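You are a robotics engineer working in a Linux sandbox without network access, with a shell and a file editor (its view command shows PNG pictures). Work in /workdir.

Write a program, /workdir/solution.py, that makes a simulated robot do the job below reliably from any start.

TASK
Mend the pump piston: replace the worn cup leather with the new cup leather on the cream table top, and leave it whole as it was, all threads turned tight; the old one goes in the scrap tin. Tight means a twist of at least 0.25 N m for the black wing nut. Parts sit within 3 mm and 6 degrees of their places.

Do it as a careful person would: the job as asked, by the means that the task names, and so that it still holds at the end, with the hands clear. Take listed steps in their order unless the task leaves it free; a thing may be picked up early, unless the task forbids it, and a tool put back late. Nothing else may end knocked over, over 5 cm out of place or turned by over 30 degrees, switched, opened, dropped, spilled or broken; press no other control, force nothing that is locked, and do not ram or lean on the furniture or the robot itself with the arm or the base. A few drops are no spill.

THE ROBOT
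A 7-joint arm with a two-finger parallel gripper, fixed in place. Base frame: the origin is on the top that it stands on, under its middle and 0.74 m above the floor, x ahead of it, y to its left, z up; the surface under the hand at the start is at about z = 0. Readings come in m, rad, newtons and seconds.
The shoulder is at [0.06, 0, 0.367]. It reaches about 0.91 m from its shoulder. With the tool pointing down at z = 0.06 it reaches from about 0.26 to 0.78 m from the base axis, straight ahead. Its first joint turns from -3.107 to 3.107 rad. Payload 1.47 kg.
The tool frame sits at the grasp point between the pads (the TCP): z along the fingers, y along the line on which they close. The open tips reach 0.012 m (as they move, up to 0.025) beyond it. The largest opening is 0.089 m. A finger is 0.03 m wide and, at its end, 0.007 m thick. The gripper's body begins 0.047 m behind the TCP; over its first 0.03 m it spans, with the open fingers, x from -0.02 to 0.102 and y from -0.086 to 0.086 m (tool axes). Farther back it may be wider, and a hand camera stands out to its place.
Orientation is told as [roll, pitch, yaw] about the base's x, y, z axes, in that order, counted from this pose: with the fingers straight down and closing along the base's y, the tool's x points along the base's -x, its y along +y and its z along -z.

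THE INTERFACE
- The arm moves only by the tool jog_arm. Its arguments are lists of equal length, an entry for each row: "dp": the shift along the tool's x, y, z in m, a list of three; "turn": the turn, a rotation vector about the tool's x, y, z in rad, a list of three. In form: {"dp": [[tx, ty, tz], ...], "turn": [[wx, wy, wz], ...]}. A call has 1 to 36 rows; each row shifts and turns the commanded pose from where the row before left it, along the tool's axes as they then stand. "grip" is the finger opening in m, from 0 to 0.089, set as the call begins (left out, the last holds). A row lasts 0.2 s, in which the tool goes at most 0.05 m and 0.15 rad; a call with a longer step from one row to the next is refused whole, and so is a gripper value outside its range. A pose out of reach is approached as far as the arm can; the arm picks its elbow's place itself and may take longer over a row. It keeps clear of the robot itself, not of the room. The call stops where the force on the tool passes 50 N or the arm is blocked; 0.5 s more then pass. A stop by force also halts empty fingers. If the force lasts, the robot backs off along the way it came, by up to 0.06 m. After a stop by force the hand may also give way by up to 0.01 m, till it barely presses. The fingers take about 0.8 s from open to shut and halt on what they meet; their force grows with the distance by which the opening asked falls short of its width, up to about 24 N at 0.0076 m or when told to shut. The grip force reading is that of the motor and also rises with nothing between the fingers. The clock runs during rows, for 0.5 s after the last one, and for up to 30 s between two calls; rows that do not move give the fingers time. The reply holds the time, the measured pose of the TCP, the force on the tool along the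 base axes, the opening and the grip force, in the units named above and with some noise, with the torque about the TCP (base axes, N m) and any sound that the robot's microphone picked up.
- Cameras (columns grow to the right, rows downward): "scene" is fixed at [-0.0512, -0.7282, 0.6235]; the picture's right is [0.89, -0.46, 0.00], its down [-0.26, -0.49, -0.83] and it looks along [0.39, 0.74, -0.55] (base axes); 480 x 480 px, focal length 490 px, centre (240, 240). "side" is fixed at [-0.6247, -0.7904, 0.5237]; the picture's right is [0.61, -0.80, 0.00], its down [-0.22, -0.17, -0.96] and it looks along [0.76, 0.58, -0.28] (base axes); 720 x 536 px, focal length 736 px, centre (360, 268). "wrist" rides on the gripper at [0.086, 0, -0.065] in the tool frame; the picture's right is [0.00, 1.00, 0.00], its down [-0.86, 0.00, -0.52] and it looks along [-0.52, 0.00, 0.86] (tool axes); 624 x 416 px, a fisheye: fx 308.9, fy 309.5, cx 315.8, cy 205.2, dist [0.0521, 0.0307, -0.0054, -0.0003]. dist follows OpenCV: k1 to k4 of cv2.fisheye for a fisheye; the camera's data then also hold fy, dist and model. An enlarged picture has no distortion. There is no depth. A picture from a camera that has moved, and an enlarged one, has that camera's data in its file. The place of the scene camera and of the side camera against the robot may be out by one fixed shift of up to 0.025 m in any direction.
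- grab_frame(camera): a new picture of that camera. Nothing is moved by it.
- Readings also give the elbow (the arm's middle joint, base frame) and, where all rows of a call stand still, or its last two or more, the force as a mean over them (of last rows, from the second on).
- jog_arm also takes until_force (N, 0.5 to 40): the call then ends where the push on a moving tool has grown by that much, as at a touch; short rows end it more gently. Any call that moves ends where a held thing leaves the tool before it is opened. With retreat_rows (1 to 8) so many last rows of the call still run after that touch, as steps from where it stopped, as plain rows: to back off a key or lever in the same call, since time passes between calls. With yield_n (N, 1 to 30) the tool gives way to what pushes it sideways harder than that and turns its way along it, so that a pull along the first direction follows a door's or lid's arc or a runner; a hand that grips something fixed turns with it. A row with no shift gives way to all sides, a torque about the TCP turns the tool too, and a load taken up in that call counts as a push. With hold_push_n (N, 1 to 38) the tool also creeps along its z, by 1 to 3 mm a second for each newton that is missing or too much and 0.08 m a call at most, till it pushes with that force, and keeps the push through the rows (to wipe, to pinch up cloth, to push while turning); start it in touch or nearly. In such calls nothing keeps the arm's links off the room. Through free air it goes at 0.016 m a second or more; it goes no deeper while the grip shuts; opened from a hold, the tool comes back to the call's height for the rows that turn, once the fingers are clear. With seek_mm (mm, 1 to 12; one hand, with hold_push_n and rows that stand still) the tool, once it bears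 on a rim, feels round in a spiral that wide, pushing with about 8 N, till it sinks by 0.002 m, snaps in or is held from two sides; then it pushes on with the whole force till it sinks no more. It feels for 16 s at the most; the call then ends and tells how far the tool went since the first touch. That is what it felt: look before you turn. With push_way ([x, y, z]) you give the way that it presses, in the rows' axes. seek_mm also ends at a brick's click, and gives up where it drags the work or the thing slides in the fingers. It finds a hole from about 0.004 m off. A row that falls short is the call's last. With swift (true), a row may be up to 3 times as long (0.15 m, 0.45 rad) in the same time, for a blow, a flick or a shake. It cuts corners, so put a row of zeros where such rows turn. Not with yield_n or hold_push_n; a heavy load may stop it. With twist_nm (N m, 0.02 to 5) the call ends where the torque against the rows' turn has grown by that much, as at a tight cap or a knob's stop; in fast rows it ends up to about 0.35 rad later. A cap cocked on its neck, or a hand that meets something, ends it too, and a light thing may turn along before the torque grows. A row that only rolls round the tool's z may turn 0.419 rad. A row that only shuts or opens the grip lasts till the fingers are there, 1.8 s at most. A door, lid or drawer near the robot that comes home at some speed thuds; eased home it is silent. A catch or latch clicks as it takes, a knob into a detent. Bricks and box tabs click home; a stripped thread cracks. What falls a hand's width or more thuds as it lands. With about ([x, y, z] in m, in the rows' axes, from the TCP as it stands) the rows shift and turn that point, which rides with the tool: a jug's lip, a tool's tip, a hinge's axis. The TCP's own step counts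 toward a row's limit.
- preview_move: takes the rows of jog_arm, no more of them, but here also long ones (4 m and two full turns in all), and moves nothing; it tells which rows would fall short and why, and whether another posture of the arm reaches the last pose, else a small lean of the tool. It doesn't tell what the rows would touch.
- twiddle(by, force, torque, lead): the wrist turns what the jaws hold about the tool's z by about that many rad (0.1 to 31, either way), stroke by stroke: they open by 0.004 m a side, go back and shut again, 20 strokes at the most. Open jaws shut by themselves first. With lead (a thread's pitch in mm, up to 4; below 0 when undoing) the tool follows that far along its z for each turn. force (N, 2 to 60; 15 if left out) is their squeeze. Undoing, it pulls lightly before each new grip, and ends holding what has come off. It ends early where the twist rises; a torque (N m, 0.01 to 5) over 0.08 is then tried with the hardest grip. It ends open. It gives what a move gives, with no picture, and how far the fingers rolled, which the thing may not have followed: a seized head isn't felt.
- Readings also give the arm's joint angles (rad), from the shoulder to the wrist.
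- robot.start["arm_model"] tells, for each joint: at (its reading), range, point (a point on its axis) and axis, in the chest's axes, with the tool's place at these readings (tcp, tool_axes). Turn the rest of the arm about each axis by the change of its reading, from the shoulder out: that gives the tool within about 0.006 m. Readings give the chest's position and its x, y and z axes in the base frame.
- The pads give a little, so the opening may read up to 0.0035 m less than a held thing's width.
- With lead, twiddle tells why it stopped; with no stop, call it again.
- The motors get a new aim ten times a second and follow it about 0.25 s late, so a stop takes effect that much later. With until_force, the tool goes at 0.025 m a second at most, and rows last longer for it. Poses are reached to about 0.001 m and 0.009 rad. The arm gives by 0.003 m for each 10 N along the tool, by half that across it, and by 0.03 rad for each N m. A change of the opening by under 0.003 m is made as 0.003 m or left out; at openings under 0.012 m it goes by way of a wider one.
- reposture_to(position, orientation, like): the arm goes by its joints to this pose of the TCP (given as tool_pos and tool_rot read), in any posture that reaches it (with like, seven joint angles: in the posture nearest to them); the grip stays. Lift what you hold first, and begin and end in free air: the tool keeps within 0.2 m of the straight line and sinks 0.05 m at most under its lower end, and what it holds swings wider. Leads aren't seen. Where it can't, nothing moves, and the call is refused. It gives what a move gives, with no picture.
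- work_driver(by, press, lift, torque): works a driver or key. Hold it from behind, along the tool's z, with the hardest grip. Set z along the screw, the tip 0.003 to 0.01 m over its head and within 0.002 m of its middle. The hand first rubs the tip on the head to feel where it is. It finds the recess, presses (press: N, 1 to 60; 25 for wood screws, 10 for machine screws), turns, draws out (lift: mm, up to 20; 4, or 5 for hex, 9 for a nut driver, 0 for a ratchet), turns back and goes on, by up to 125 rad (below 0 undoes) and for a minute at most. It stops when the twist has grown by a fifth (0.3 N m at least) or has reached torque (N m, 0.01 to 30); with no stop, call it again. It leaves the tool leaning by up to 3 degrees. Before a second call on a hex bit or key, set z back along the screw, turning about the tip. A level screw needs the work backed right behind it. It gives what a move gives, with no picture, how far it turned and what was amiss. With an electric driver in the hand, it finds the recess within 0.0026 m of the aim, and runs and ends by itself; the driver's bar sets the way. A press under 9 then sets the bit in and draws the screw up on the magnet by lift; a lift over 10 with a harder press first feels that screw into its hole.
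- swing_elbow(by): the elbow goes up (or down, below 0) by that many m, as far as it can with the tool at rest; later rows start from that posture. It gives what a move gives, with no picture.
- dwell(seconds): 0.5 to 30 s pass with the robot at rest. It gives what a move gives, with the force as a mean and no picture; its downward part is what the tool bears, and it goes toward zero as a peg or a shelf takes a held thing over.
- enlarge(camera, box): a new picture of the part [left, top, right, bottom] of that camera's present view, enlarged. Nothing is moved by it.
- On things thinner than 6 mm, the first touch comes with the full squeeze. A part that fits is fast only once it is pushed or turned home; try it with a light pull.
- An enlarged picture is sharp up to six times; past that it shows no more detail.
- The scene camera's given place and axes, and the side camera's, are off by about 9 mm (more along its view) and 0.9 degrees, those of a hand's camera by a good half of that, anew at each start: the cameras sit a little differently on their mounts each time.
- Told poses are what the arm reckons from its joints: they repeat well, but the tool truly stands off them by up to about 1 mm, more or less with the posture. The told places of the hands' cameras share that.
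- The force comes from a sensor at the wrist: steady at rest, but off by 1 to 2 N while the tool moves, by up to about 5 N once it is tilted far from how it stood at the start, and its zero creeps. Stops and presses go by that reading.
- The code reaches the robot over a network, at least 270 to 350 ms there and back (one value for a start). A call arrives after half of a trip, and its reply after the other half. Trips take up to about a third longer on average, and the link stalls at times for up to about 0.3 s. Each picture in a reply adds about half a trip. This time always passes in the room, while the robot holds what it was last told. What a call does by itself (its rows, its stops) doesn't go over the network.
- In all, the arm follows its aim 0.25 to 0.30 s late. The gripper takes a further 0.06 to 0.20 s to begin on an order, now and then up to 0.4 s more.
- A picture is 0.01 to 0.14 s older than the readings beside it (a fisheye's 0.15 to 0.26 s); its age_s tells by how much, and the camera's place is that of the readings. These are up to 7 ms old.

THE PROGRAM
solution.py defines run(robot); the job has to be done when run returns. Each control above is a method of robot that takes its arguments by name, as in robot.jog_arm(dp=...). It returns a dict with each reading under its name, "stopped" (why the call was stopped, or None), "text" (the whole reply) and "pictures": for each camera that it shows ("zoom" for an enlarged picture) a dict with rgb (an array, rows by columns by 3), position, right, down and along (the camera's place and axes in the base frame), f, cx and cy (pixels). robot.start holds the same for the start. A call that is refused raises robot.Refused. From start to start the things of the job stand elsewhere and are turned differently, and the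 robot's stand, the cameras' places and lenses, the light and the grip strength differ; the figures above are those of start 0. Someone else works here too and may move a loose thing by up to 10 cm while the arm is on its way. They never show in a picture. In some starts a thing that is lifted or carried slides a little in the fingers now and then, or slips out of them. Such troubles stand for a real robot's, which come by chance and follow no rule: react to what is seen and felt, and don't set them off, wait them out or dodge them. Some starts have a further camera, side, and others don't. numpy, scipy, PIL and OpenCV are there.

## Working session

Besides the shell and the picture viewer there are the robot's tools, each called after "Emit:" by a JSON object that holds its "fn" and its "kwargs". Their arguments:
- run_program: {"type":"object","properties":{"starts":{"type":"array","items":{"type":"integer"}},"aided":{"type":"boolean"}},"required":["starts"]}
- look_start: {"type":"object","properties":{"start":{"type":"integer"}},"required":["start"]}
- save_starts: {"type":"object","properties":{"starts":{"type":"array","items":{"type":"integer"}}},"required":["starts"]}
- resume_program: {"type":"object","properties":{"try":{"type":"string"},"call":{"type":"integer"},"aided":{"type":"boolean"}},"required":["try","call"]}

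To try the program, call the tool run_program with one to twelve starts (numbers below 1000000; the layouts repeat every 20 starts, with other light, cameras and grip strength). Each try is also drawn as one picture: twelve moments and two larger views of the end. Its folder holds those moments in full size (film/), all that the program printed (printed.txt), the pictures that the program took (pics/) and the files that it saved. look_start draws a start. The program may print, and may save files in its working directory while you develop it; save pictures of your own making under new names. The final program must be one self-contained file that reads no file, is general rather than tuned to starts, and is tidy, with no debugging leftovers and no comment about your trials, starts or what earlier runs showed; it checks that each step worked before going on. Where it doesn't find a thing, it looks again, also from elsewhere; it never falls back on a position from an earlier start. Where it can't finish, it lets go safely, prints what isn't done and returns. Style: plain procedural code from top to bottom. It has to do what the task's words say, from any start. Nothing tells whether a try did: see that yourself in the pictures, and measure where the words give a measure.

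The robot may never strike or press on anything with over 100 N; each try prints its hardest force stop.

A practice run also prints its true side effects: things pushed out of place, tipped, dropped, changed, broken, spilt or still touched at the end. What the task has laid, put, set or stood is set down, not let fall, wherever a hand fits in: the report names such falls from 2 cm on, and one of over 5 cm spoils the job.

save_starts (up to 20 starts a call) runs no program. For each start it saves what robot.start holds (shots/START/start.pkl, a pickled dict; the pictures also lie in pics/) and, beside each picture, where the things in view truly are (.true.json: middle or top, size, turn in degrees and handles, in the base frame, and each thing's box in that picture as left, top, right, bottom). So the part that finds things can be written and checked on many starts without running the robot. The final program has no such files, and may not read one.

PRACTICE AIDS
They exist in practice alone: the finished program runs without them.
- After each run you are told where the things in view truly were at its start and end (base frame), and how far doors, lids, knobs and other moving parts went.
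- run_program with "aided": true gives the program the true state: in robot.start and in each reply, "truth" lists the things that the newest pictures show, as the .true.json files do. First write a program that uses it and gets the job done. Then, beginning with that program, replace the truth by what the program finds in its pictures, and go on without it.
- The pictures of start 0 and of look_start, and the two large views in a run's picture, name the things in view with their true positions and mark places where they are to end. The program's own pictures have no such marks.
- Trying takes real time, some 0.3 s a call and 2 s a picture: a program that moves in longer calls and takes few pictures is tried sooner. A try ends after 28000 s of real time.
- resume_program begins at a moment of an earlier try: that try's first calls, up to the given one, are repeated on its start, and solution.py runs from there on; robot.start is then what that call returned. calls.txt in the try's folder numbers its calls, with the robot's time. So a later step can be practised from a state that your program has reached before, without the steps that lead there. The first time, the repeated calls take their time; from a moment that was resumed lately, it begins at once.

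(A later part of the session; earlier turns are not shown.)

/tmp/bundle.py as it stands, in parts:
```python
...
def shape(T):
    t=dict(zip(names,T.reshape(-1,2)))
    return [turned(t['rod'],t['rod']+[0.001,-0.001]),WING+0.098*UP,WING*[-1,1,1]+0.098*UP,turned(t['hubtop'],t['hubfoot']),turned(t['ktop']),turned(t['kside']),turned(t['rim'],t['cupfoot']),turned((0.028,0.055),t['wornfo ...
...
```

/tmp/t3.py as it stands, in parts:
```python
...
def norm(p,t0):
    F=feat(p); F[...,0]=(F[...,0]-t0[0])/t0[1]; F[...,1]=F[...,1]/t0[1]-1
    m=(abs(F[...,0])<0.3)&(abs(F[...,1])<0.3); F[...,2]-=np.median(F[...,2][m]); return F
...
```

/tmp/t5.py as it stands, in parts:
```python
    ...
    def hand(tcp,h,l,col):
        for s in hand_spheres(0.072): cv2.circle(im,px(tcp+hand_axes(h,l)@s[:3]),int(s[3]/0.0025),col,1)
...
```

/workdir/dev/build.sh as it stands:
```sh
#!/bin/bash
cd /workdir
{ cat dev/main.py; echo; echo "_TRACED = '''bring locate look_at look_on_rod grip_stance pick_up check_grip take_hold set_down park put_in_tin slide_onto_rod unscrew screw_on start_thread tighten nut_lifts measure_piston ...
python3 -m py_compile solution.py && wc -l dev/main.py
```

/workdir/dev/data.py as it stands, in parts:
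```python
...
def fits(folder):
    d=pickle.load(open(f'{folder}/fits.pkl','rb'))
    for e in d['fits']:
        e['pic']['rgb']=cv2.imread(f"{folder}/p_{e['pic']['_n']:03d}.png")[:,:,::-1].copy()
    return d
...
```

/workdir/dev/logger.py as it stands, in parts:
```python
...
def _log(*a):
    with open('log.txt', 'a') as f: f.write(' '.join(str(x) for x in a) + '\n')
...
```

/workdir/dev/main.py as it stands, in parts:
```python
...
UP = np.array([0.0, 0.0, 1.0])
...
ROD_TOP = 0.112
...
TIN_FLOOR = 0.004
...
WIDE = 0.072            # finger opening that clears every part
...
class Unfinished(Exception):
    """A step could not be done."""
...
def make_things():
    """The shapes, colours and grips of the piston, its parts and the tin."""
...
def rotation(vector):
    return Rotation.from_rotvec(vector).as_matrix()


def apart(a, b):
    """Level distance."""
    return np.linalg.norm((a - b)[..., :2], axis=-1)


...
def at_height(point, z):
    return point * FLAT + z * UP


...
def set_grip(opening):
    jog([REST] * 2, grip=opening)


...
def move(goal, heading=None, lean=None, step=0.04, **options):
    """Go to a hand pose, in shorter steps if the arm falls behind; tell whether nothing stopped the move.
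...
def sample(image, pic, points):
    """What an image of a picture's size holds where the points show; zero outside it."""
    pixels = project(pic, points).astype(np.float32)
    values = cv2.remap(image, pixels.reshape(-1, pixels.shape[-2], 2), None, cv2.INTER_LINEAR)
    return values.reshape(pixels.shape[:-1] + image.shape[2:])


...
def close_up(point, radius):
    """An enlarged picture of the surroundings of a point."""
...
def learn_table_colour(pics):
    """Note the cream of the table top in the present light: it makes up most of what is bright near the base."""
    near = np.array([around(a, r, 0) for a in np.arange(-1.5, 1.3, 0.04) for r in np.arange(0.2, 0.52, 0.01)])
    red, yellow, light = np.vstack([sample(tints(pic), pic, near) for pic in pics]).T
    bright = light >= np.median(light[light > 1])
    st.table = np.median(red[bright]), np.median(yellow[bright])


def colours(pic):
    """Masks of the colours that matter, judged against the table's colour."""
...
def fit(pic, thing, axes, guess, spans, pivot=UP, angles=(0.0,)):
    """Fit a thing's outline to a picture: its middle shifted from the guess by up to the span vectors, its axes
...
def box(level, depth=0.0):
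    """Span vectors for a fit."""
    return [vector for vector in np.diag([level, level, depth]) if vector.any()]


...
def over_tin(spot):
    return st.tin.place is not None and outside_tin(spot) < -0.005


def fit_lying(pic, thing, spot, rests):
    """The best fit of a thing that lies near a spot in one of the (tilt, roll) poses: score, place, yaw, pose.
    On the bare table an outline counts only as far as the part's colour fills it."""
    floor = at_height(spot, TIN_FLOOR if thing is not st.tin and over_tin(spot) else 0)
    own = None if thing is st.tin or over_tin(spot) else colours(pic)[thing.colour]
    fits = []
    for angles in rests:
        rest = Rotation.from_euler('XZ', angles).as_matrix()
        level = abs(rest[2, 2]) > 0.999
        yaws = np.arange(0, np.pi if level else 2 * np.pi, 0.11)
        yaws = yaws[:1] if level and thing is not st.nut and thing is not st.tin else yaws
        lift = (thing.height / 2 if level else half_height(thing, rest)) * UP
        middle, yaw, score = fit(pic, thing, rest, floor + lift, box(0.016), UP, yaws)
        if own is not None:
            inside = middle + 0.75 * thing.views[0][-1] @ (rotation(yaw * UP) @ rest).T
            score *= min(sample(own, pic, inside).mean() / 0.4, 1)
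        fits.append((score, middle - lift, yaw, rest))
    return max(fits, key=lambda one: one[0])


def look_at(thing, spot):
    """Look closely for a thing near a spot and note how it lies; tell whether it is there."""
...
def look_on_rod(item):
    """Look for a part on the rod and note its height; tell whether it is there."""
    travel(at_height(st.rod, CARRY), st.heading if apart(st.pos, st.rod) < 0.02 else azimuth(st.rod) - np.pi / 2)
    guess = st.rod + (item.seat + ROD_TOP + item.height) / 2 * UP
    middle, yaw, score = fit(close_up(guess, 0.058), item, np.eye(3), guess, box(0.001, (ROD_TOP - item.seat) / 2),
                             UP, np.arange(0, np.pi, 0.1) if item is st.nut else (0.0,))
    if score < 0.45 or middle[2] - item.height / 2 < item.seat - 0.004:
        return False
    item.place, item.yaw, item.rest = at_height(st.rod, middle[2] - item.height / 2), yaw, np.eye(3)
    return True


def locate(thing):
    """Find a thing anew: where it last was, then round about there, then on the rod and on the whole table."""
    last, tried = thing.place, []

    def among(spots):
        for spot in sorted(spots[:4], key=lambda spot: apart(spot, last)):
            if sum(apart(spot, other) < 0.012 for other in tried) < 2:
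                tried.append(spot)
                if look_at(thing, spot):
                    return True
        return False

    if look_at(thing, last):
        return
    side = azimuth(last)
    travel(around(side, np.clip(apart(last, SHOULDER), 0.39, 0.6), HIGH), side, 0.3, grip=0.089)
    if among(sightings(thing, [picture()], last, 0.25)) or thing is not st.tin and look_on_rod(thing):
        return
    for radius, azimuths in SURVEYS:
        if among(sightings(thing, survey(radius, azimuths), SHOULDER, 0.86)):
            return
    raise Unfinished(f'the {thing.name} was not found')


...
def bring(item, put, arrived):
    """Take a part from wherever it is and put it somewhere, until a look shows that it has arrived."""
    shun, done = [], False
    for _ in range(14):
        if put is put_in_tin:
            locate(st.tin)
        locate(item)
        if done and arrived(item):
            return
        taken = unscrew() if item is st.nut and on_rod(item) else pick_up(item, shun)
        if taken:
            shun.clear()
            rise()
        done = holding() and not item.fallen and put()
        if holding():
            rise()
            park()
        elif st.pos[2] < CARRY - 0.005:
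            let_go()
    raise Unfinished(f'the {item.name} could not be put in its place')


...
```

Emit:
{"fn": "run_program", "kwargs": {"starts": [400,401,402,403,404,405,406,407,408,409,410,411]}}

```text
start 400: the program ran to its end; ended at 672 s after 327 calls; force stops 0; side effects: none; picture: runs/049_start400/film.png
truly, at the start (base frame, m): valve cage middle [0.34, -0.25, 0.028], turned -90.0 degrees; cup leather middle [0.221, -0.172, 0.008], turned 17.0 degrees; brass spacer middle [0.34, -0.25, 0.057], turned -90.0 degrees; cup leather middle [0.34, -0.25, 0.077], turned -90.0 degrees; iron keeper middle [0.34, -0.25, 0.086], turned -90.0 degrees; black wing nut middle [0.34, -0.25, 0.108], turned -90.0 degrees; worn cup leather middle [0.34, -0.25, 0.048], turned -90.0 degrees; scrap tin top [0.242, 0.02, 0.004], turned -86.0 degrees
truly, at the end (base frame, m): valve cage middle [0.34, -0.25, 0.028], turned -90.0 degrees; cup leather middle [0.34, -0.25, 0.047], turned -68.0 degrees; brass spacer middle [0.34, -0.249, 0.057], turned -87.0 degrees; cup leather middle [0.34, -0.25, 0.077], turned -81.0 degrees; iron keeper middle [0.341, -0.25, 0.086], turned -87.0 degrees; black wing nut middle [0.34, -0.25, 0.108], turned 14.0 degrees; worn cup leather middle [0.243, 0.02, 0.012], turned 47.0 degrees; scrap tin top [0.243, 0.02, 0.004], turned -86.0 degrees; pump piston leaflet middle [0.555, -0.252, 0.133], turned -97.0 degrees; scrap tin middle [0.243, 0.02, 0.018], turned -86.0 degrees
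The piston is mended.

start 401: the program ran to its end; ended at 677 s after 328 calls; force stops 0; side effects: none; picture: runs/049_start401/film.png
truly, at the start (base frame, m): valve cage middle [0.29, -0.2, 0.028], turned -90.0 degrees; cup leather middle [0.156, -0.181, 0.008], turned -114.0 degrees; brass spacer middle [0.29, -0.2, 0.057], turned -90.0 degrees; cup leather middle [0.29, -0.2, 0.077], turned -90.0 degrees; iron keeper middle [0.29, -0.2, 0.086], turned -90.0 degrees; black wing nut middle [0.29, -0.2, 0.108], turned -90.0 degrees; worn cup leather middle [0.29, -0.2, 0.048], turned -90.0 degrees; scrap tin top [0.312, 0.019, 0.004], turned -96.0 degrees; pump piston leaflet middle [0.542, -0.155, 0.133], turned -87.0 degrees
truly, at the end (base frame, m): valve cage middle [0.29, -0.2, 0.028], turned -90.0 degrees; cup leather middle [0.29, -0.2, 0.047], turned -147.0 degrees; brass spacer middle [0.29, -0.2, 0.057], turned -87.0 degrees; cup leather middle [0.291, -0.2, 0.077], turned -91.0 degrees; iron keeper middle [0.29, -0.2, 0.086], turned -87.0 degrees; black wing nut middle [0.29, -0.2, 0.108], turned 21.0 degrees; worn cup leather middle [0.311, 0.018, 0.012], turned 62.0 degrees; scrap tin top [0.312, 0.019, 0.004], turned -96.0 degrees; pump piston leaflet middle [0.542, -0.155, 0.133], turned -87.0 degrees; scrap tin middle [0.312, 0.019, 0.018], turned -96.0 degrees
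The piston is mended.

start 402: the program ran to its end; ended at 839 s after 379 calls; force stops 0; side effects: none; picture: runs/049_start402/film.png
truly, at the start (base frame, m): valve cage middle [0.134, -0.276, 0.028], turned -135.0 degrees; cup leather middle [0.229, -0.119, 0.008], turned 87.0 degrees; brass spacer middle [0.134, -0.276, 0.057], turned -135.0 degrees; cup leather middle [0.134, -0.276, 0.077], turned -135.0 degrees; iron keeper middle [0.134, -0.276, 0.086], turned -135.0 degrees; black wing nut middle [0.134, -0.276, 0.108], turned -135.0 degrees; worn cup leather middle [0.134, -0.276, 0.048], turned -135.0 degrees; scrap tin top [0.328, 0.055, 0.004], turned -131.0 degrees; scrap tin middle [0.328, 0.055, 0.018], turned -131.0 degrees; pump handle middle [0.661, 0.095, 0.012], turned -135.0 degrees; pump piston leaflet middle [0.309, -0.44, 0.133], turned -134.0 degrees
truly, at the end (base frame, m): valve cage middle [0.134, -0.276, 0.028], turned -135.0 degrees; cup leather middle [0.135, -0.276, 0.047], turned -86.0 degrees; brass spacer middle [0.135, -0.275, 0.057], turned -135.0 degrees; cup leather middle [0.134, -0.276, 0.077], turned -131.0 degrees; iron keeper middle [0.134, -0.275, 0.086], turned -135.0 degrees; black wing nut middle [0.134, -0.276, 0.108], turned 152.0 degrees; worn cup leather middle [0.328, 0.055, 0.012], turned 19.0 degrees; scrap tin top [0.328, 0.055, 0.004], turned -131.0 degrees; pump piston leaflet middle [0.309, -0.44, 0.133], turned -134.0 degrees
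The piston is mended.

start 403: the program ran to its end; ended at 694 s after 329 calls; force stops 0; side effects: none; picture: runs/049_start403/film.png
truly, at the start (base frame, m): valve cage middle [0.39, -0.1, 0.028], turned -90.0 degrees; cup leather middle [0.288, -0.109, 0.008], turned -36.0 degrees; brass spacer middle [0.39, -0.1, 0.057], turned -90.0 degrees; cup leather middle [0.39, -0.1, 0.077], turned -90.0 degrees; iron keeper middle [0.39, -0.1, 0.086], turned -90.0 degrees; black wing nut middle [0.39, -0.1, 0.108], turned -90.0 degrees; worn cup leather middle [0.39, -0.1, 0.048], turned -90.0 degrees; scrap tin top [0.335, 0.213, 0.004], turned -63.0 degrees; tallow pot middle [0.39, -0.53, 0.031], turned -90.0 degrees
truly, at the end (base frame, m): valve cage middle [0.39, -0.1, 0.028], turned -90.0 degrees; cup leather middle [0.39, -0.101, 0.047], turned -6.0 degrees; brass spacer middle [0.39, -0.1, 0.057], turned -107.0 degrees; cup leather middle [0.391, -0.099, 0.077], turned -95.0 degrees; iron keeper middle [0.389, -0.1, 0.086], turned -92.0 degrees; black wing nut middle [0.39, -0.1, 0.108], turned 34.0 degrees; worn cup leather middle [0.335, 0.213, 0.012], turned 68.0 degrees; scrap tin top [0.335, 0.213, 0.004], turned -63.0 degrees; pump piston leaflet middle [0.602, -0.066, 0.133], turned -106.0 degrees; scrap tin middle [0.335, 0.213, 0.018], turned -63.0 degrees
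The piston is mended.

start 404: the program ran to its end; ended at 688 s after 324 calls; force stops 0; side effects: none; picture: runs/049_start404/film.png
truly, at the start (base frame, m): valve cage middle [0.34, -0.1, 0.028], turned -90.0 degrees; cup leather middle [0.251, -0.095, 0.008], turned 167.0 degrees; brass spacer middle [0.34, -0.1, 0.057], turned -90.0 degrees; cup leather middle [0.34, -0.1, 0.077], turned -90.0 degrees; iron keeper middle [0.34, -0.1, 0.086], turned -90.0 degrees; black wing nut middle [0.34, -0.1, 0.108], turned -90.0 degrees; worn cup leather middle [0.34, -0.1, 0.048], turned -90.0 degrees; scrap tin top [0.289, 0.232, 0.004], turned -130.0 degrees; pump piston leaflet middle [0.608, -0.133, 0.133], turned -85.0 degrees
truly, at the end (base frame, m): valve cage middle [0.34, -0.1, 0.028], turned -90.0 degrees; cup leather middle [0.34, -0.1, 0.047], turned -145.0 degrees; brass spacer middle [0.34, -0.099, 0.057], turned -94.0 degrees; cup leather middle [0.34, -0.1, 0.077], turned -99.0 degrees; iron keeper middle [0.34, -0.099, 0.086], turned -95.0 degrees; black wing nut middle [0.34, -0.1, 0.108], turned 43.0 degrees; worn cup leather middle [0.289, 0.233, 0.012], turned 133.0 degrees; scrap tin top [0.289, 0.232, 0.004], turned -130.0 degrees; pump piston leaflet middle [0.608, -0.133, 0.133], turned -85.0 degrees
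The piston is mended.

start 405: the program ran to its end; ended at 738 s after 341 calls; force stops 0; side effects: none; picture: runs/049_start405/film.png
truly, at the start (base frame, m): valve cage middle [0.34, 0.35, 0.028], turned -90.0 degrees; cup leather middle [0.245, 0.155, 0.008], turned -36.0 degrees; brass spacer middle [0.34, 0.35, 0.057], turned -90.0 degrees; cup leather middle [0.34, 0.35, 0.077], turned -90.0 degrees; iron keeper middle [0.34, 0.35, 0.086], turned -90.0 degrees; black wing nut middle [0.34, 0.35, 0.108], turned -90.0 degrees; worn cup leather middle [0.34, 0.35, 0.048], turned -90.0 degrees; scrap tin top [0.332, 0.659, 0.004], turned -92.0 degrees; pump piston leaflet middle [0.552, 0.405, 0.133], turned -102.0 degrees
truly, at the end (base frame, m): valve cage middle [0.34, 0.35, 0.028], turned -90.0 degrees; cup leather middle [0.339, 0.351, 0.047], turned -118.0 degrees; brass spacer middle [0.339, 0.35, 0.057], turned -88.0 degrees; cup leather middle [0.34, 0.35, 0.077], turned -85.0 degrees; iron keeper middle [0.34, 0.349, 0.086], turned -87.0 degrees; black wing nut middle [0.34, 0.35, 0.108], turned -81.0 degrees; worn cup leather middle [0.332, 0.658, 0.012], turned -29.0 degrees; scrap tin top [0.332, 0.659, 0.004], turned -92.0 degrees; pump piston leaflet middle [0.552, 0.405, 0.133], turned -102.0 degrees; scrap tin middle [0.332, 0.659, 0.018], turned -92.0 degrees
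The piston is mended.

start 406: the program ran to its end; ended at 516 s after 263 calls; force stops 0; side effects: none; picture: runs/049_start406/film.png
truly, at the start (base frame, m): valve cage middle [0.39, -0.15, 0.028], turned -90.0 degrees; cup leather middle [0.425, -0.055, 0.008], turned -100.0 degrees; brass spacer middle [0.39, -0.15, 0.057], turned -90.0 degrees; cup leather middle [0.39, -0.15, 0.077], turned -90.0 degrees; iron keeper middle [0.39, -0.15, 0.086], turned -90.0 degrees; black wing nut middle [0.39, -0.15, 0.108], turned -90.0 degrees; worn cup leather middle [0.39, -0.15, 0.048], turned -90.0 degrees; scrap tin top [0.271, 0.211, 0.004], turned -73.0 degrees; pump piston leaflet middle [0.62, -0.003, 0.133], turned -81.0 degrees
truly, at the end (base frame, m): valve cage middle [0.39, -0.15, 0.028], turned -90.0 degrees; cup leather middle [0.425, -0.055, 0.008], turned -100.0 degrees; brass spacer middle [0.215, 0.054, 0.013], turned 123.0 degrees; cup leather middle [0.347, 0.043, 0.008], turned 34.0 degrees; iron keeper middle [0.419, -0.334, 0.012], turned -19.0 degrees; black wing nut middle [0.291, -0.263, 0.01], turned -71.0 degrees; worn cup leather middle [0.391, -0.15, 0.048], turned -90.0 degrees; scrap tin top [0.271, 0.211, 0.004], turned -73.0 degrees; pump piston leaflet middle [0.62, -0.003, 0.133], turned -81.0 degrees
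Stopped: the brass spacer could not be put in its place. Not done: brass spacer taken off; worn leather put in the scrap tin; new leather fitted; brass spacer fitted; upper leather fitted; iron keeper fitted; wing nut screwed on tight

start 407: the program ran to its end; ended at 711 s after 341 calls; force stops 0; side effects: none; picture: runs/049_start407/film.png
truly, at the start (base frame, m): valve cage middle [0.34, 0.35, 0.028], turned -90.0 degrees; cup leather middle [0.347, 0.252, 0.008], turned 12.0 degrees; brass spacer middle [0.34, 0.35, 0.057], turned -90.0 degrees; cup leather middle [0.34, 0.35, 0.077], turned -90.0 degrees; iron keeper middle [0.34, 0.35, 0.086], turned -90.0 degrees; black wing nut middle [0.34, 0.35, 0.108], turned -90.0 degrees; worn cup leather middle [0.34, 0.35, 0.048], turned -90.0 degrees; scrap tin top [0.225, 0.621, 0.004], turned -96.0 degrees; tallow pot middle [0.34, -0.08, 0.031], turned -90.0 degrees
truly, at the end (base frame, m): valve cage middle [0.34, 0.35, 0.028], turned -90.0 degrees; cup leather middle [0.34, 0.349, 0.047], turned 61.0 degrees; brass spacer middle [0.339, 0.35, 0.057], turned -84.0 degrees; cup leather middle [0.339, 0.35, 0.077], turned -94.0 degrees; iron keeper middle [0.34, 0.349, 0.086], turned -89.0 degrees; black wing nut middle [0.34, 0.35, 0.108], turned -68.0 degrees; worn cup leather middle [0.225, 0.622, 0.012], turned -39.0 degrees; scrap tin top [0.225, 0.621, 0.004], turned -96.0 degrees; pump piston leaflet middle [0.572, 0.419, 0.133], turned -87.0 degrees; scrap tin middle [0.225, 0.621, 0.018], turned -96.0 degrees
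The piston is mended.

start 408: the program ran to its end; ended at 713 s after 340 calls; force stops 0; side effects: none; picture: runs/049_start408/film.png
truly, at the start (base frame, m): valve cage middle [0.29, -0.15, 0.028], turned -90.0 degrees; cup leather middle [0.153, -0.319, 0.008], turned -43.0 degrees; brass spacer middle [0.29, -0.15, 0.057], turned -90.0 degrees; cup leather middle [0.29, -0.15, 0.077], turned -90.0 degrees; iron keeper middle [0.29, -0.15, 0.086], turned -90.0 degrees; black wing nut middle [0.29, -0.15, 0.108], turned -90.0 degrees; worn cup leather middle [0.29, -0.15, 0.048], turned -90.0 degrees; scrap tin top [0.289, 0.106, 0.004], turned -86.0 degrees; tallow pot middle [0.29, -0.58, 0.031], turned -90.0 degrees; pump barrel middle [0.59, -0.55, 0.13], turned -90.0 degrees
truly, at the end (base frame, m): valve cage middle [0.29, -0.15, 0.028], turned -90.0 degrees; cup leather middle [0.29, -0.149, 0.047], turned -91.0 degrees; brass spacer middle [0.29, -0.15, 0.057], turned -62.0 degrees; cup leather middle [0.29, -0.15, 0.077], turned -90.0 degrees; iron keeper middle [0.291, -0.15, 0.086], turned -90.0 degrees; black wing nut middle [0.29, -0.15, 0.108], turned 10.0 degrees; worn cup leather middle [0.289, 0.108, 0.012], turned 67.0 degrees; scrap tin top [0.289, 0.106, 0.004], turned -86.0 degrees; pump piston leaflet middle [0.518, -0.076, 0.133], turned -73.0 degrees; scrap tin middle [0.289, 0.106, 0.018], turned -86.0 degrees
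The piston is mended.

start 409: the program ran to its end; ended at 746 s after 330 calls; force stops 0; side effects: none; picture: runs/049_start409/film.png
truly, at the start (base frame, m): valve cage middle [0.559, 0.007, 0.028], turned -135.0 degrees; cup leather middle [0.474, -0.1, 0.008], turned -78.0 degrees; brass spacer middle [0.559, 0.007, 0.057], turned -135.0 degrees; cup leather middle [0.559, 0.007, 0.077], turned -135.0 degrees; iron keeper middle [0.559, 0.007, 0.086], turned -135.0 degrees; black wing nut middle [0.559, 0.007, 0.108], turned -135.0 degrees; worn cup leather middle [0.559, 0.007, 0.048], turned -135.0 degrees; scrap tin top [0.697, 0.257, 0.004], turned -134.0 degrees; tallow pot middle [0.254, -0.297, 0.031], turned -135.0 degrees; pump barrel middle [0.488, -0.488, 0.13], turned -135.0 degrees
truly, at the end (base frame, m): valve cage middle [0.559, 0.007, 0.028], turned -135.0 degrees; cup leather middle [0.559, 0.007, 0.047], turned -146.0 degrees; brass spacer middle [0.559, 0.007, 0.057], turned -134.0 degrees; cup leather middle [0.559, 0.007, 0.077], turned -134.0 degrees; iron keeper middle [0.559, 0.007, 0.086], turned -134.0 degrees; black wing nut middle [0.559, 0.007, 0.108], turned -129.0 degrees; worn cup leather middle [0.699, 0.256, 0.012], turned -67.0 degrees; scrap tin top [0.697, 0.257, 0.004], turned -134.0 degrees; pump piston leaflet middle [0.866, 0.022, 0.133], turned -128.0 degrees; scrap tin middle [0.697, 0.257, 0.018], turned -134.0 degrees
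The piston is mended.

start 410: the program ran to its end; ended at 686 s after 324 calls; force stops 0; side effects: none; picture: runs/049_start410/film.png
truly, at the start (base frame, m): valve cage middle [0.4, -0.39, 0.028], turned -180.0 degrees; cup leather middle [0.3, -0.366, 0.008], turned 83.0 degrees; brass spacer middle [0.4, -0.39, 0.057], turned -180.0 degrees; cup leather middle [0.4, -0.39, 0.077], turned -180.0 degrees; iron keeper middle [0.4, -0.39, 0.086], turned -180.0 degrees; black wing nut middle [0.4, -0.39, 0.108], turned -180.0 degrees; worn cup leather middle [0.4, -0.39, 0.048], turned -180.0 degrees; scrap tin top [0.633, -0.266, 0.004], turned -155.0 degrees
truly, at the end (base frame, m): valve cage middle [0.4, -0.39, 0.028], turned 180.0 degrees; cup leather middle [0.4, -0.39, 0.047], turned 120.0 degrees; brass spacer middle [0.401, -0.39, 0.057], turned 176.0 degrees; cup leather middle [0.401, -0.39, 0.077], turned -179.0 degrees; iron keeper middle [0.401, -0.39, 0.086], turned 177.0 degrees; black wing nut middle [0.4, -0.39, 0.108], turned -166.0 degrees; worn cup leather middle [0.634, -0.265, 0.012], turned -82.0 degrees; scrap tin top [0.633, -0.266, 0.004], turned -155.0 degrees; pump piston leaflet middle [0.491, -0.628, 0.133], turned 177.0 degrees; scrap tin middle [0.633, -0.266, 0.018], turned -155.0 degrees
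The piston is mended.

start 411: the program ran to its end; ended at 750 s after 340 calls; force stops 0; side effects: none; picture: runs/049_start411/film.png
truly, at the start (base frame, m): valve cage middle [0.3, -0.39, 0.028], turned -180.0 degrees; cup leather middle [0.079, -0.373, 0.008], turned -171.0 degrees; brass spacer middle [0.3, -0.39, 0.057], turned -180.0 degrees; cup leather middle [0.3, -0.39, 0.077], turned -180.0 degrees; iron keeper middle [0.3, -0.39, 0.086], turned -180.0 degrees; black wing nut middle [0.3, -0.39, 0.108], turned -180.0 degrees; worn cup leather middle [0.3, -0.39, 0.048], turned -180.0 degrees; scrap tin top [0.613, -0.286, 0.004], turned 143.0 degrees
truly, at the end (base frame, m): valve cage middle [0.3, -0.39, 0.028], turned -180.0 degrees; cup leather middle [0.3, -0.39, 0.047], turned 128.0 degrees; brass spacer middle [0.3, -0.389, 0.057], turned 164.0 degrees; cup leather middle [0.3, -0.391, 0.077], turned 177.0 degrees; iron keeper middle [0.301, -0.39, 0.086], turned 135.0 degrees; black wing nut middle [0.3, -0.39, 0.108], turned -177.0 degrees; worn cup leather middle [0.614, -0.287, 0.012], turned -137.0 degrees; scrap tin top [0.613, -0.286, 0.004], turned 143.0 degrees; pump piston leaflet middle [0.441, -0.642, 0.133], turned 167.0 degrees
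The piston is mended.
```

```bash
cd /workdir; sed -n 140,200p runs/049_start406/calls.txt | cut -c1-200; ls runs/049_start406/pics | grep png | tr '\n' ' '
```

```text
140 308.5 s enlarge
141 313.2 s jog_arm
142 313.6 s enlarge
143 315.2 s jog_arm
144 316.8 s jog_arm
145 319.5 s jog_arm
146 321.9 s jog_arm
147 323.9 s jog_arm
148 326.1 s jog_arm
149 327.4 s jog_arm
150 327.8 s enlarge
151 329.4 s jog_arm
152 331.0 s jog_arm
153 333.7 s jog_arm
154 335.0 s jog_arm
155 336.4 s jog_arm
156 338.3 s jog_arm
157 340.1 s jog_arm
158 341.8 s jog_arm
159 343.2 s jog_arm
160 343.6 s enlarge
161 345.1 s jog_arm
162 346.7 s jog_arm
163 349.2 s jog_arm
164 350.6 s jog_arm
165 352.8 s jog_arm
166 354.5 s jog_arm
167 356.3 s jog_arm
168 357.6 s jog_arm
169 358.0 s enlarge
170 359.7 s jog_arm
171 361.3 s jog_arm
172 363.8 s jog_arm
173 365.3 s jog_arm
174 367.3 s jog_arm
175 369.0 s jog_arm
176 371.1 s jog_arm
177 372.4 s jog_arm
178 372.9 s enlarge
179 374.4 s jog_arm
180 376.0 s jog_arm
181 378.6 s jog_arm
182 380.6 s jog_arm
183 382.4 s jog_arm
184 384.1 s jog_arm
185 385.6 s jog_arm
186 386.0 s enlarge
187 387.6 s jog_arm
188 389.2 s jog_arm
189 392.0 s jog_arm
190 393.5 s jog_arm
191 394.9 s jog_arm
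192 397.0 s jog_arm
193 399.2 s jog_arm
194 401.0 s jog_arm
195 402.3 s jog_arm
196 402.7 s enlarge
197 404.3 s jog_arm
198 405.8 s jog_arm
199 408.6 s jog_arm
200 410.6 s jog_arm
000_scene.png 000_side.png 000_wrist.png 005_wrist.png 007_wrist.png 010_wrist.png 012_wrist.png 015_wrist.png 018_zoom.png 020_zoom.png 023_zoom.png 025_zoom.png 028_zoom.png 031_zoom.png 033_zoom.png 037_zoom.png 140_zoom.png 143_zoom.png 157_zoom.png 159_zoom.png 174_zoom.png 176_zoom.png 185_zoom.png 196_zoom.png 206_zoom.png 216_zoom.png 224_zoom.png 235_zoom.png 244_zoom.png 253_zoom.png 262_zoom.png 270_zoom.png 279_zoom.png 287_zoom.png 298_zoom.png 
```

View /workdir/runs/049_start406/film.png

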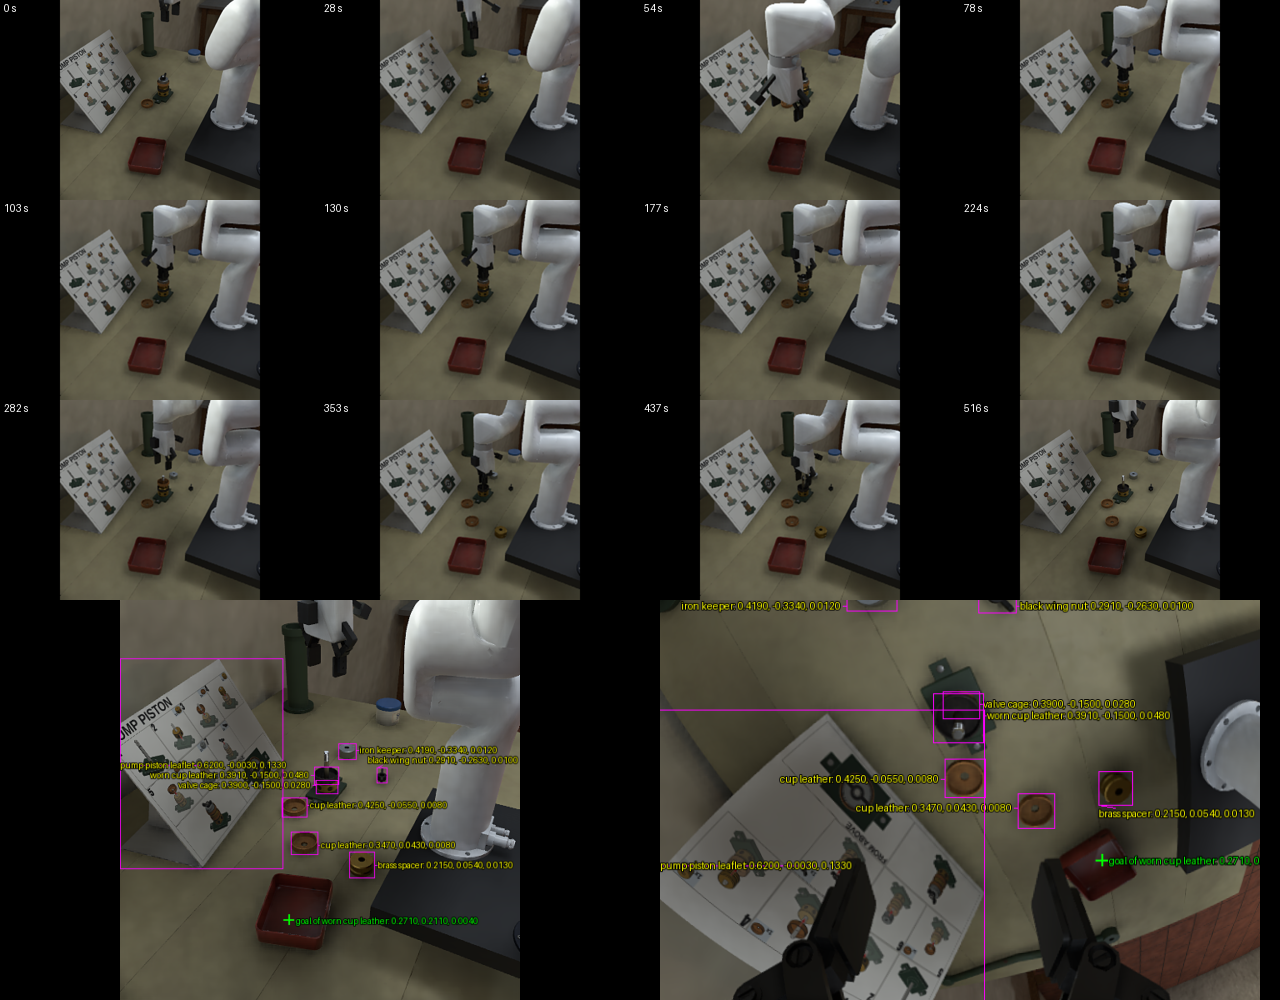

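```bash
cd /workdir && sed -n 128,142p runs/049_start406/calls.txt | tr '\n' ';'; python3 - <<'E'
import cv2, numpy as np
ims=[]
for n in (176,185,196,224):
    im=cv2.imread(f'runs/049_start406/pics/{n:03d}_zoom.png'); h,w=im.shape[:2]; s=400/max(h,w); im=cv2.resize(im,None,fx=s,fy=s)
    c=np.zeros((400,400,3),np.uint8); c[:im.shape[0],:im.shape[1]]=im; ims.append(c)
cv2.imwrite('/tmp/m.png',np.hstack(ims))
E
cat runs/049_start406/pics/185_zoom.json; echo; cat dev/offline.py | head -50
```

```text
128 283.3 s jog_arm;129 284.8 s jog_arm;130 287.4 s jog_arm;131 288.9 s jog_arm;132 291.2 s jog_arm;133 292.9 s jog_arm;134 297.9 s jog_arm;135 299.7 s jog_arm;136 302.9 s jog_arm;137 304.6 s jog_arm;138 306.7 s jog_arm;139 308.0 s jog_arm;140 308.5 s enlarge;141 313.2 s jog_arm;142 313.6 s enlarge;{"position": [0.355, -0.229, 0.2452], "right": [-0.9101, 0.4146, -0.0009], "down": [0.3546, 0.7797, 0.5161], "along": [0.2147, 0.4693, -0.8565], "f": 969.9, "cx": 340.9, "cy": 316.2, "age_s": 0.201}
import sys,pickle,cv2,numpy as np,time
sys.path.insert(0,'/workdir/dev')
import main as m
st=m.st
def setup(run):
    d=pickle.load(open(f'/workdir/runs/{run}/fits.pkl','rb'))
    pics=[dict(e['pic'],rgb=cv2.imread(f"/workdir/runs/{run}/p_{e['pic']['_n']:03d}.png")[:,:,::-1].copy()) for e in d['fits'] if 'out' not in e][:5]
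    st.hand,st.bad_spots,st.mount,st.rod=None,[],d['mount'],d['rod']
    m.make_things(); m.learn_table_colour(pics); m.map_room(pics)
    for item in (st.nut,st.keeper,st.upper,st.spacer,st.worn): item.place=st.rod+item.seat*m.UP
    for thing in (st.tin,st.new): thing.place=m.sightings(thing,pics,m.SHOULDER,0.86)[0]
    st.tin.yaw=[e['out'][1] for e in d['fits'] if e.get('name')=='scrap tin'][0]
    return pics
def hold(item,lean=0.0):
    st.hand=item; st.grip_axes=m.hand_axes(0,lean).T
```

View /tmp/m.png

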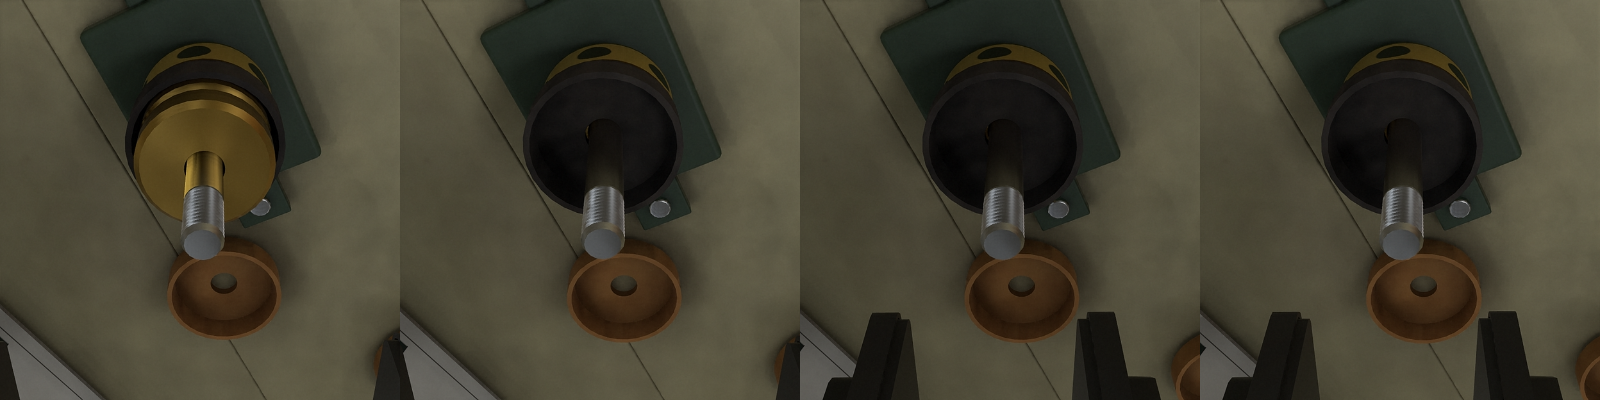

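```bash
cd /workdir && nproc && cat > dev/onrod.py <<'E'
"""Scores of the on-rod look with the part there and not there, over logged runs."""
import sys, pickle, glob, cv2, numpy as np
from multiprocessing import Pool
sys.path.insert(0,'/workdir/dev')
import main as M
st=M.st; UP=M.UP
def one(d):
    cv2.setNumThreads(1)
    try: D=pickle.load(open(d+'/fits.pkl','rb'))
    except Exception: return []
    if D['rod'] is None: return []
    M.make_things(); st.mount,st.rod=D['mount'],D['rod']
    load=lambda p: dict(p,rgb=cv2.imread(f"{d}/p_{p['_n']:03d}.png")[:,:,::-1].copy())
    M.learn_table_colour([load(e['pic']) for e in D['fits'] if 'out' not in e][:5])
    by={p.name:p for p in st.parts}
    nxt={'iron keeper':st.nut,'upper leather':st.keeper,'brass spacer':st.upper,'worn leather':st.spacer,'new leather':st.spacer}
    out=[]
    for f in D['fits']:
        if f.get('name') not in by or M.apart(f['guess'],st.rod)>1e-6 or abs(np.linalg.norm(f['spans'][0])-0.001)>1e-9: continue
        pic=load(f['pic']); masks=M.colours(pic)
        good=f['out'][2]>0.55
        for item,kind in [(by[f['name']],'pos' if good else 'unk')]+([(nxt[f['name']],'neg')] if good and f['name'] in nxt else []):
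            guess=st.rod+(item.seat+M.ROD_TOP+item.height)/2*UP
            mid,yaw,score=M.fit(pic,item,np.eye(3),guess,M.box(0.001,(M.ROD_TOP-item.seat)/2),UP,np.arange(0,np.pi,0.1) if item is st.nut else (0.0,))
            inside=mid+0.75*item.views[0][-1]
            out.append((d[5:],pic['_n'],item.name,f['name'],kind,score,mid[2]-item.height/2-item.seat,float(M.sample(masks[item.colour],pic,inside).mean())))
    return out
if __name__=='__main__':
    runs=sorted(glob.glob('runs/02[89]_*')+glob.glob('runs/04[4568]_*'))
    R=sum(Pool(6).map(one,runs),[]); pickle.dump(R,open('/tmp/onrod.pkl','wb'))
    for key in sorted({r[2:5] for r in R}):
        a=np.array([r[5:] for r in R if r[2:5]==key]); q=lambda v: np.round(np.percentile(v,[0,5,50,95,100]),3).tolist()
        print(key,len(a),'\n   score',q(a[:,0]),'dz',q(a[:,1]),'fill',q(a[:,2]))
E
time python3 dev/onrod.py
```

```text
2
('brass spacer', 'brass spacer', 'pos') 143 
   score [0.617, 0.699, 0.775, 0.824, 0.838] dz [-0.001, -0.001, -0.0, 0.0, 0.001] fill [0.64, 0.795, 0.931, 0.959, 0.973]
('brass spacer', 'new leather', 'neg') 70 
   score [0.321, 0.358, 0.408, 0.623, 0.641] dz [-0.003, -0.001, 0.006, 0.019, 0.019] fill [0.0, 0.0, 0.0, 0.0, 0.002]
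('brass spacer', 'worn leather', 'neg') 71 
   score [0.314, 0.345, 0.427, 0.588, 0.605] dz [-0.004, -0.001, 0.011, 0.018, 0.019] fill [0.0, 0.0, 0.0, 0.0, 0.0]
('iron keeper', 'iron keeper', 'pos') 142 
   score [0.611, 0.661, 0.757, 0.826, 0.852] dz [-0.001, -0.001, -0.0, 0.0, 0.001] fill [0.673, 0.871, 0.898, 0.951, 0.959]
('iron keeper', 'upper leather', 'neg') 142 
   score [0.349, 0.423, 0.614, 0.676, 0.777] dz [-0.028, -0.004, 0.012, 0.015, 0.016] fill [0.04, 0.096, 0.107, 0.12, 0.132]
('new leather', 'new leather', 'pos') 70 
   score [0.701, 0.714, 0.743, 0.778, 0.795] dz [-0.001, -0.0, 0.001, 0.001, 0.002] fill [0.896, 0.907, 0.931, 0.944, 0.955]
('new leather', 'new leather', 'unk') 3 
   score [0.346, 0.347, 0.348, 0.39, 0.394] dz [-0.032, -0.032, -0.03, -0.028, -0.028] fill [0.0, 0.0, 0.0, 0.0, 0.0]
('upper leather', 'brass spacer', 'neg') 143 
   score [0.212, 0.242, 0.525, 0.69, 0.716] dz [-0.052, -0.051, -0.04, -0.002, 0.002] fill [0.0, 0.0, 0.0, 0.007, 0.133]
('upper leather', 'upper leather', 'pos') 142 
   score [0.644, 0.792, 0.823, 0.844, 0.852] dz [-0.048, -0.0, 0.0, 0.001, 0.001] fill [0.0, 0.875, 0.881, 0.888, 0.889]
('upper leather', 'upper leather', 'unk') 1 
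   score [0.297, 0.297, 0.297, 0.297, 0.297] dz [-0.011, -0.011, -0.011, -0.011, -0.011] fill [0.0, 0.0, 0.0, 0.0, 0.0]
('wing nut', 'iron keeper', 'neg') 142 
   score [0.135, 0.147, 0.206, 0.269, 0.289] dz [-0.029, -0.022, -0.003, 0.01, 0.013] fill [0.0, 0.009, 0.077, 0.208, 0.708]
('wing nut', 'wing nut', 'pos') 141 
   score [0.686, 0.703, 0.755, 0.798, 0.829] dz [-0.001, -0.0, 0.0, 0.001, 0.002] fill [0.771, 0.836, 0.892, 1.0, 1.0]
('wing nut', 'wing nut', 'unk') 2 
   score [0.206, 0.208, 0.231, 0.253, 0.256] dz [-0.023, -0.022, -0.012, -0.003, -0.002] fill [0.026, 0.032, 0.087, 0.143, 0.149]
('worn leather', 'worn leather', 'pos') 71 
   score [0.651, 0.667, 0.713, 0.762, 0.784] dz [-0.0, 0.0, 0.001, 0.001, 0.002] fill [0.693, 0.767, 0.912, 0.944, 0.958]
real	0m30.200s
user	0m56.784s
sys	0m2.493s
```

```bash
cd /workdir && python3 - <<'E'
p='dev/main.py'; s=open(p).read()
def sub(old,new):
    global s
    assert s.count(old)==1, old
    s=s.replace(old,new)
sub('''def fit_lying(pic, thing, spot, rests):
    """The best fit of a thing that lies near a spot in one of the (tilt, roll) poses: score, place, yaw, pose.
    On the bare table an outline counts only as far as the part's colour fills it."""
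    floor = at_height(spot, TIN_FLOOR if thing is not st.tin and over_tin(spot) else 0)
    own = None if thing is st.tin or over_tin(spot) else colours(pic)[thing.colour]
''','''def filled(pic, item, middle, axes):
    """How well a part's colour fills its fitted outline, from 0 to 1; other round things have like outlines."""
    if 'colours' not in pic:
        pic['colours'] = colours(pic)
    inside = middle + 0.75 * item.views[0][-1] @ axes.T
    return min(sample(pic['colours'][item.colour], pic, inside).mean() / 0.4, 1)


def fit_lying(pic, thing, spot, rests):
    """The best fit of a thing that lies near a spot in one of the (tilt, roll) poses: score, place, yaw, pose.
    Dark parts in the tin go by their outline alone, as there is no table round them to judge darkness by."""
    floor = at_height(spot, TIN_FLOOR if thing is not st.tin and over_tin(spot) else 0)
    by_outline = thing is st.tin or over_tin(spot) and thing.colour in ('dark', 'black')
''')
sub('''        if own is not None:
            inside = middle + 0.75 * thing.views[0][-1] @ (rotation(yaw * UP) @ rest).T
            score *= min(sample(own, pic, inside).mean() / 0.4, 1)
''','''        if not by_outline:
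            score *= filled(pic, thing, middle, rotation(yaw * UP) @ rest)
''')
sub('''    middle, yaw, score = fit(close_up(guess, 0.058), item, np.eye(3), guess, box(0.001, (ROD_TOP - item.seat) / 2),
                             UP, np.arange(0, np.pi, 0.1) if item is st.nut else (0.0,))
    if score < 0.45 or middle[2] - item.height / 2 < item.seat - 0.004:
''','''    pic = close_up(guess, 0.058)
    middle, yaw, score = fit(pic, item, np.eye(3), guess, box(0.001, (ROD_TOP - item.seat) / 2),
                             UP, np.arange(0, np.pi, 0.1) if item is st.nut else (0.0,))
    if score * filled(pic, item, middle, np.eye(3)) < 0.45 or middle[2] - item.height / 2 < item.seat - 0.004:
''')
sub('''def locate(thing):
    """Find a thing anew: where it last was, then round about there, then on the rod and on the whole table."""
    last, tried = thing.place, []
''','''def locate(thing, doubtful=False):
    """Find a thing anew: where it last was, then round about there, then on the rod and on the whole table.
    No spot is tried more than twice on the way, and a doubtful last place only at the end."""
    last = thing.place
    tried = [last, last] if doubtful else []
''')
sub('''    if look_at(thing, last):
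        return
    side''','''    if among([last]):
        return
    side''')
sub("or thing is not st.tin and look_on_rod(thing):","or thing is not st.tin and among([st.rod]):")
sub('''    raise Unfinished(f'the {thing.name} was not found')''','''    if not look_at(thing, last):
        raise Unfinished(f'the {thing.name} was not found')''')
sub('''        locate(item)
        if done''','''        locate(item, doubtful=len(shun) % 4 == 3)
        if done''')
open(p,'w').write(s)
E
awk 'length>120' dev/main.py
cat > dev/harness6.py <<'E'

# ================= practice only: let parts fall off the rod's top =================
_bring6, _park6, _check6, _tin6 = bring, park, check_grip, put_in_tin
_S = dict(k=-1, plan=None)
def _fumble():
    if _S['k'] in _S['plan'] and apart(st.pos, st.rod) < 0.01:
        _S['plan'].remove(_S['k']); a = _S['rng'].uniform(0, 6.28); r = _S['rng'].uniform(0.002, 0.012)
        _log('      FUMBLE', st.hand.name, r)
        move(st.pos + r * np.array([np.cos(a), np.sin(a), 0])); set_grip(WIDE)
        st.hand.place, st.hand.fallen, st.hand = at_height(st.rod, 0), True, None
        return True
def park(): return not _fumble() and _park6()
def put_in_tin(): return not _fumble() and _tin6()
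def check_grip(): return not _fumble() and _check6()
def bring(item, put, arrived):
    if _S['plan'] is None:
        _S['rng'] = np.random.default_rng(int(abs(st.mount[0]) * 1e9))
        _S['plan'] = [int(_S['rng'].choice([0, 1, 1, 2, 3, 3, 4])), int(_S['rng'].choice([5, 6, 6, 7, 8, 8, 9]))]
    _S['k'] += 1
    _bring6(item, put, arrived)
E
bash dev/build.sh; cat dev/harness6.py >> solution.py; python3 -m py_compile solution.py
```

```text
1171 dev/main.py
```

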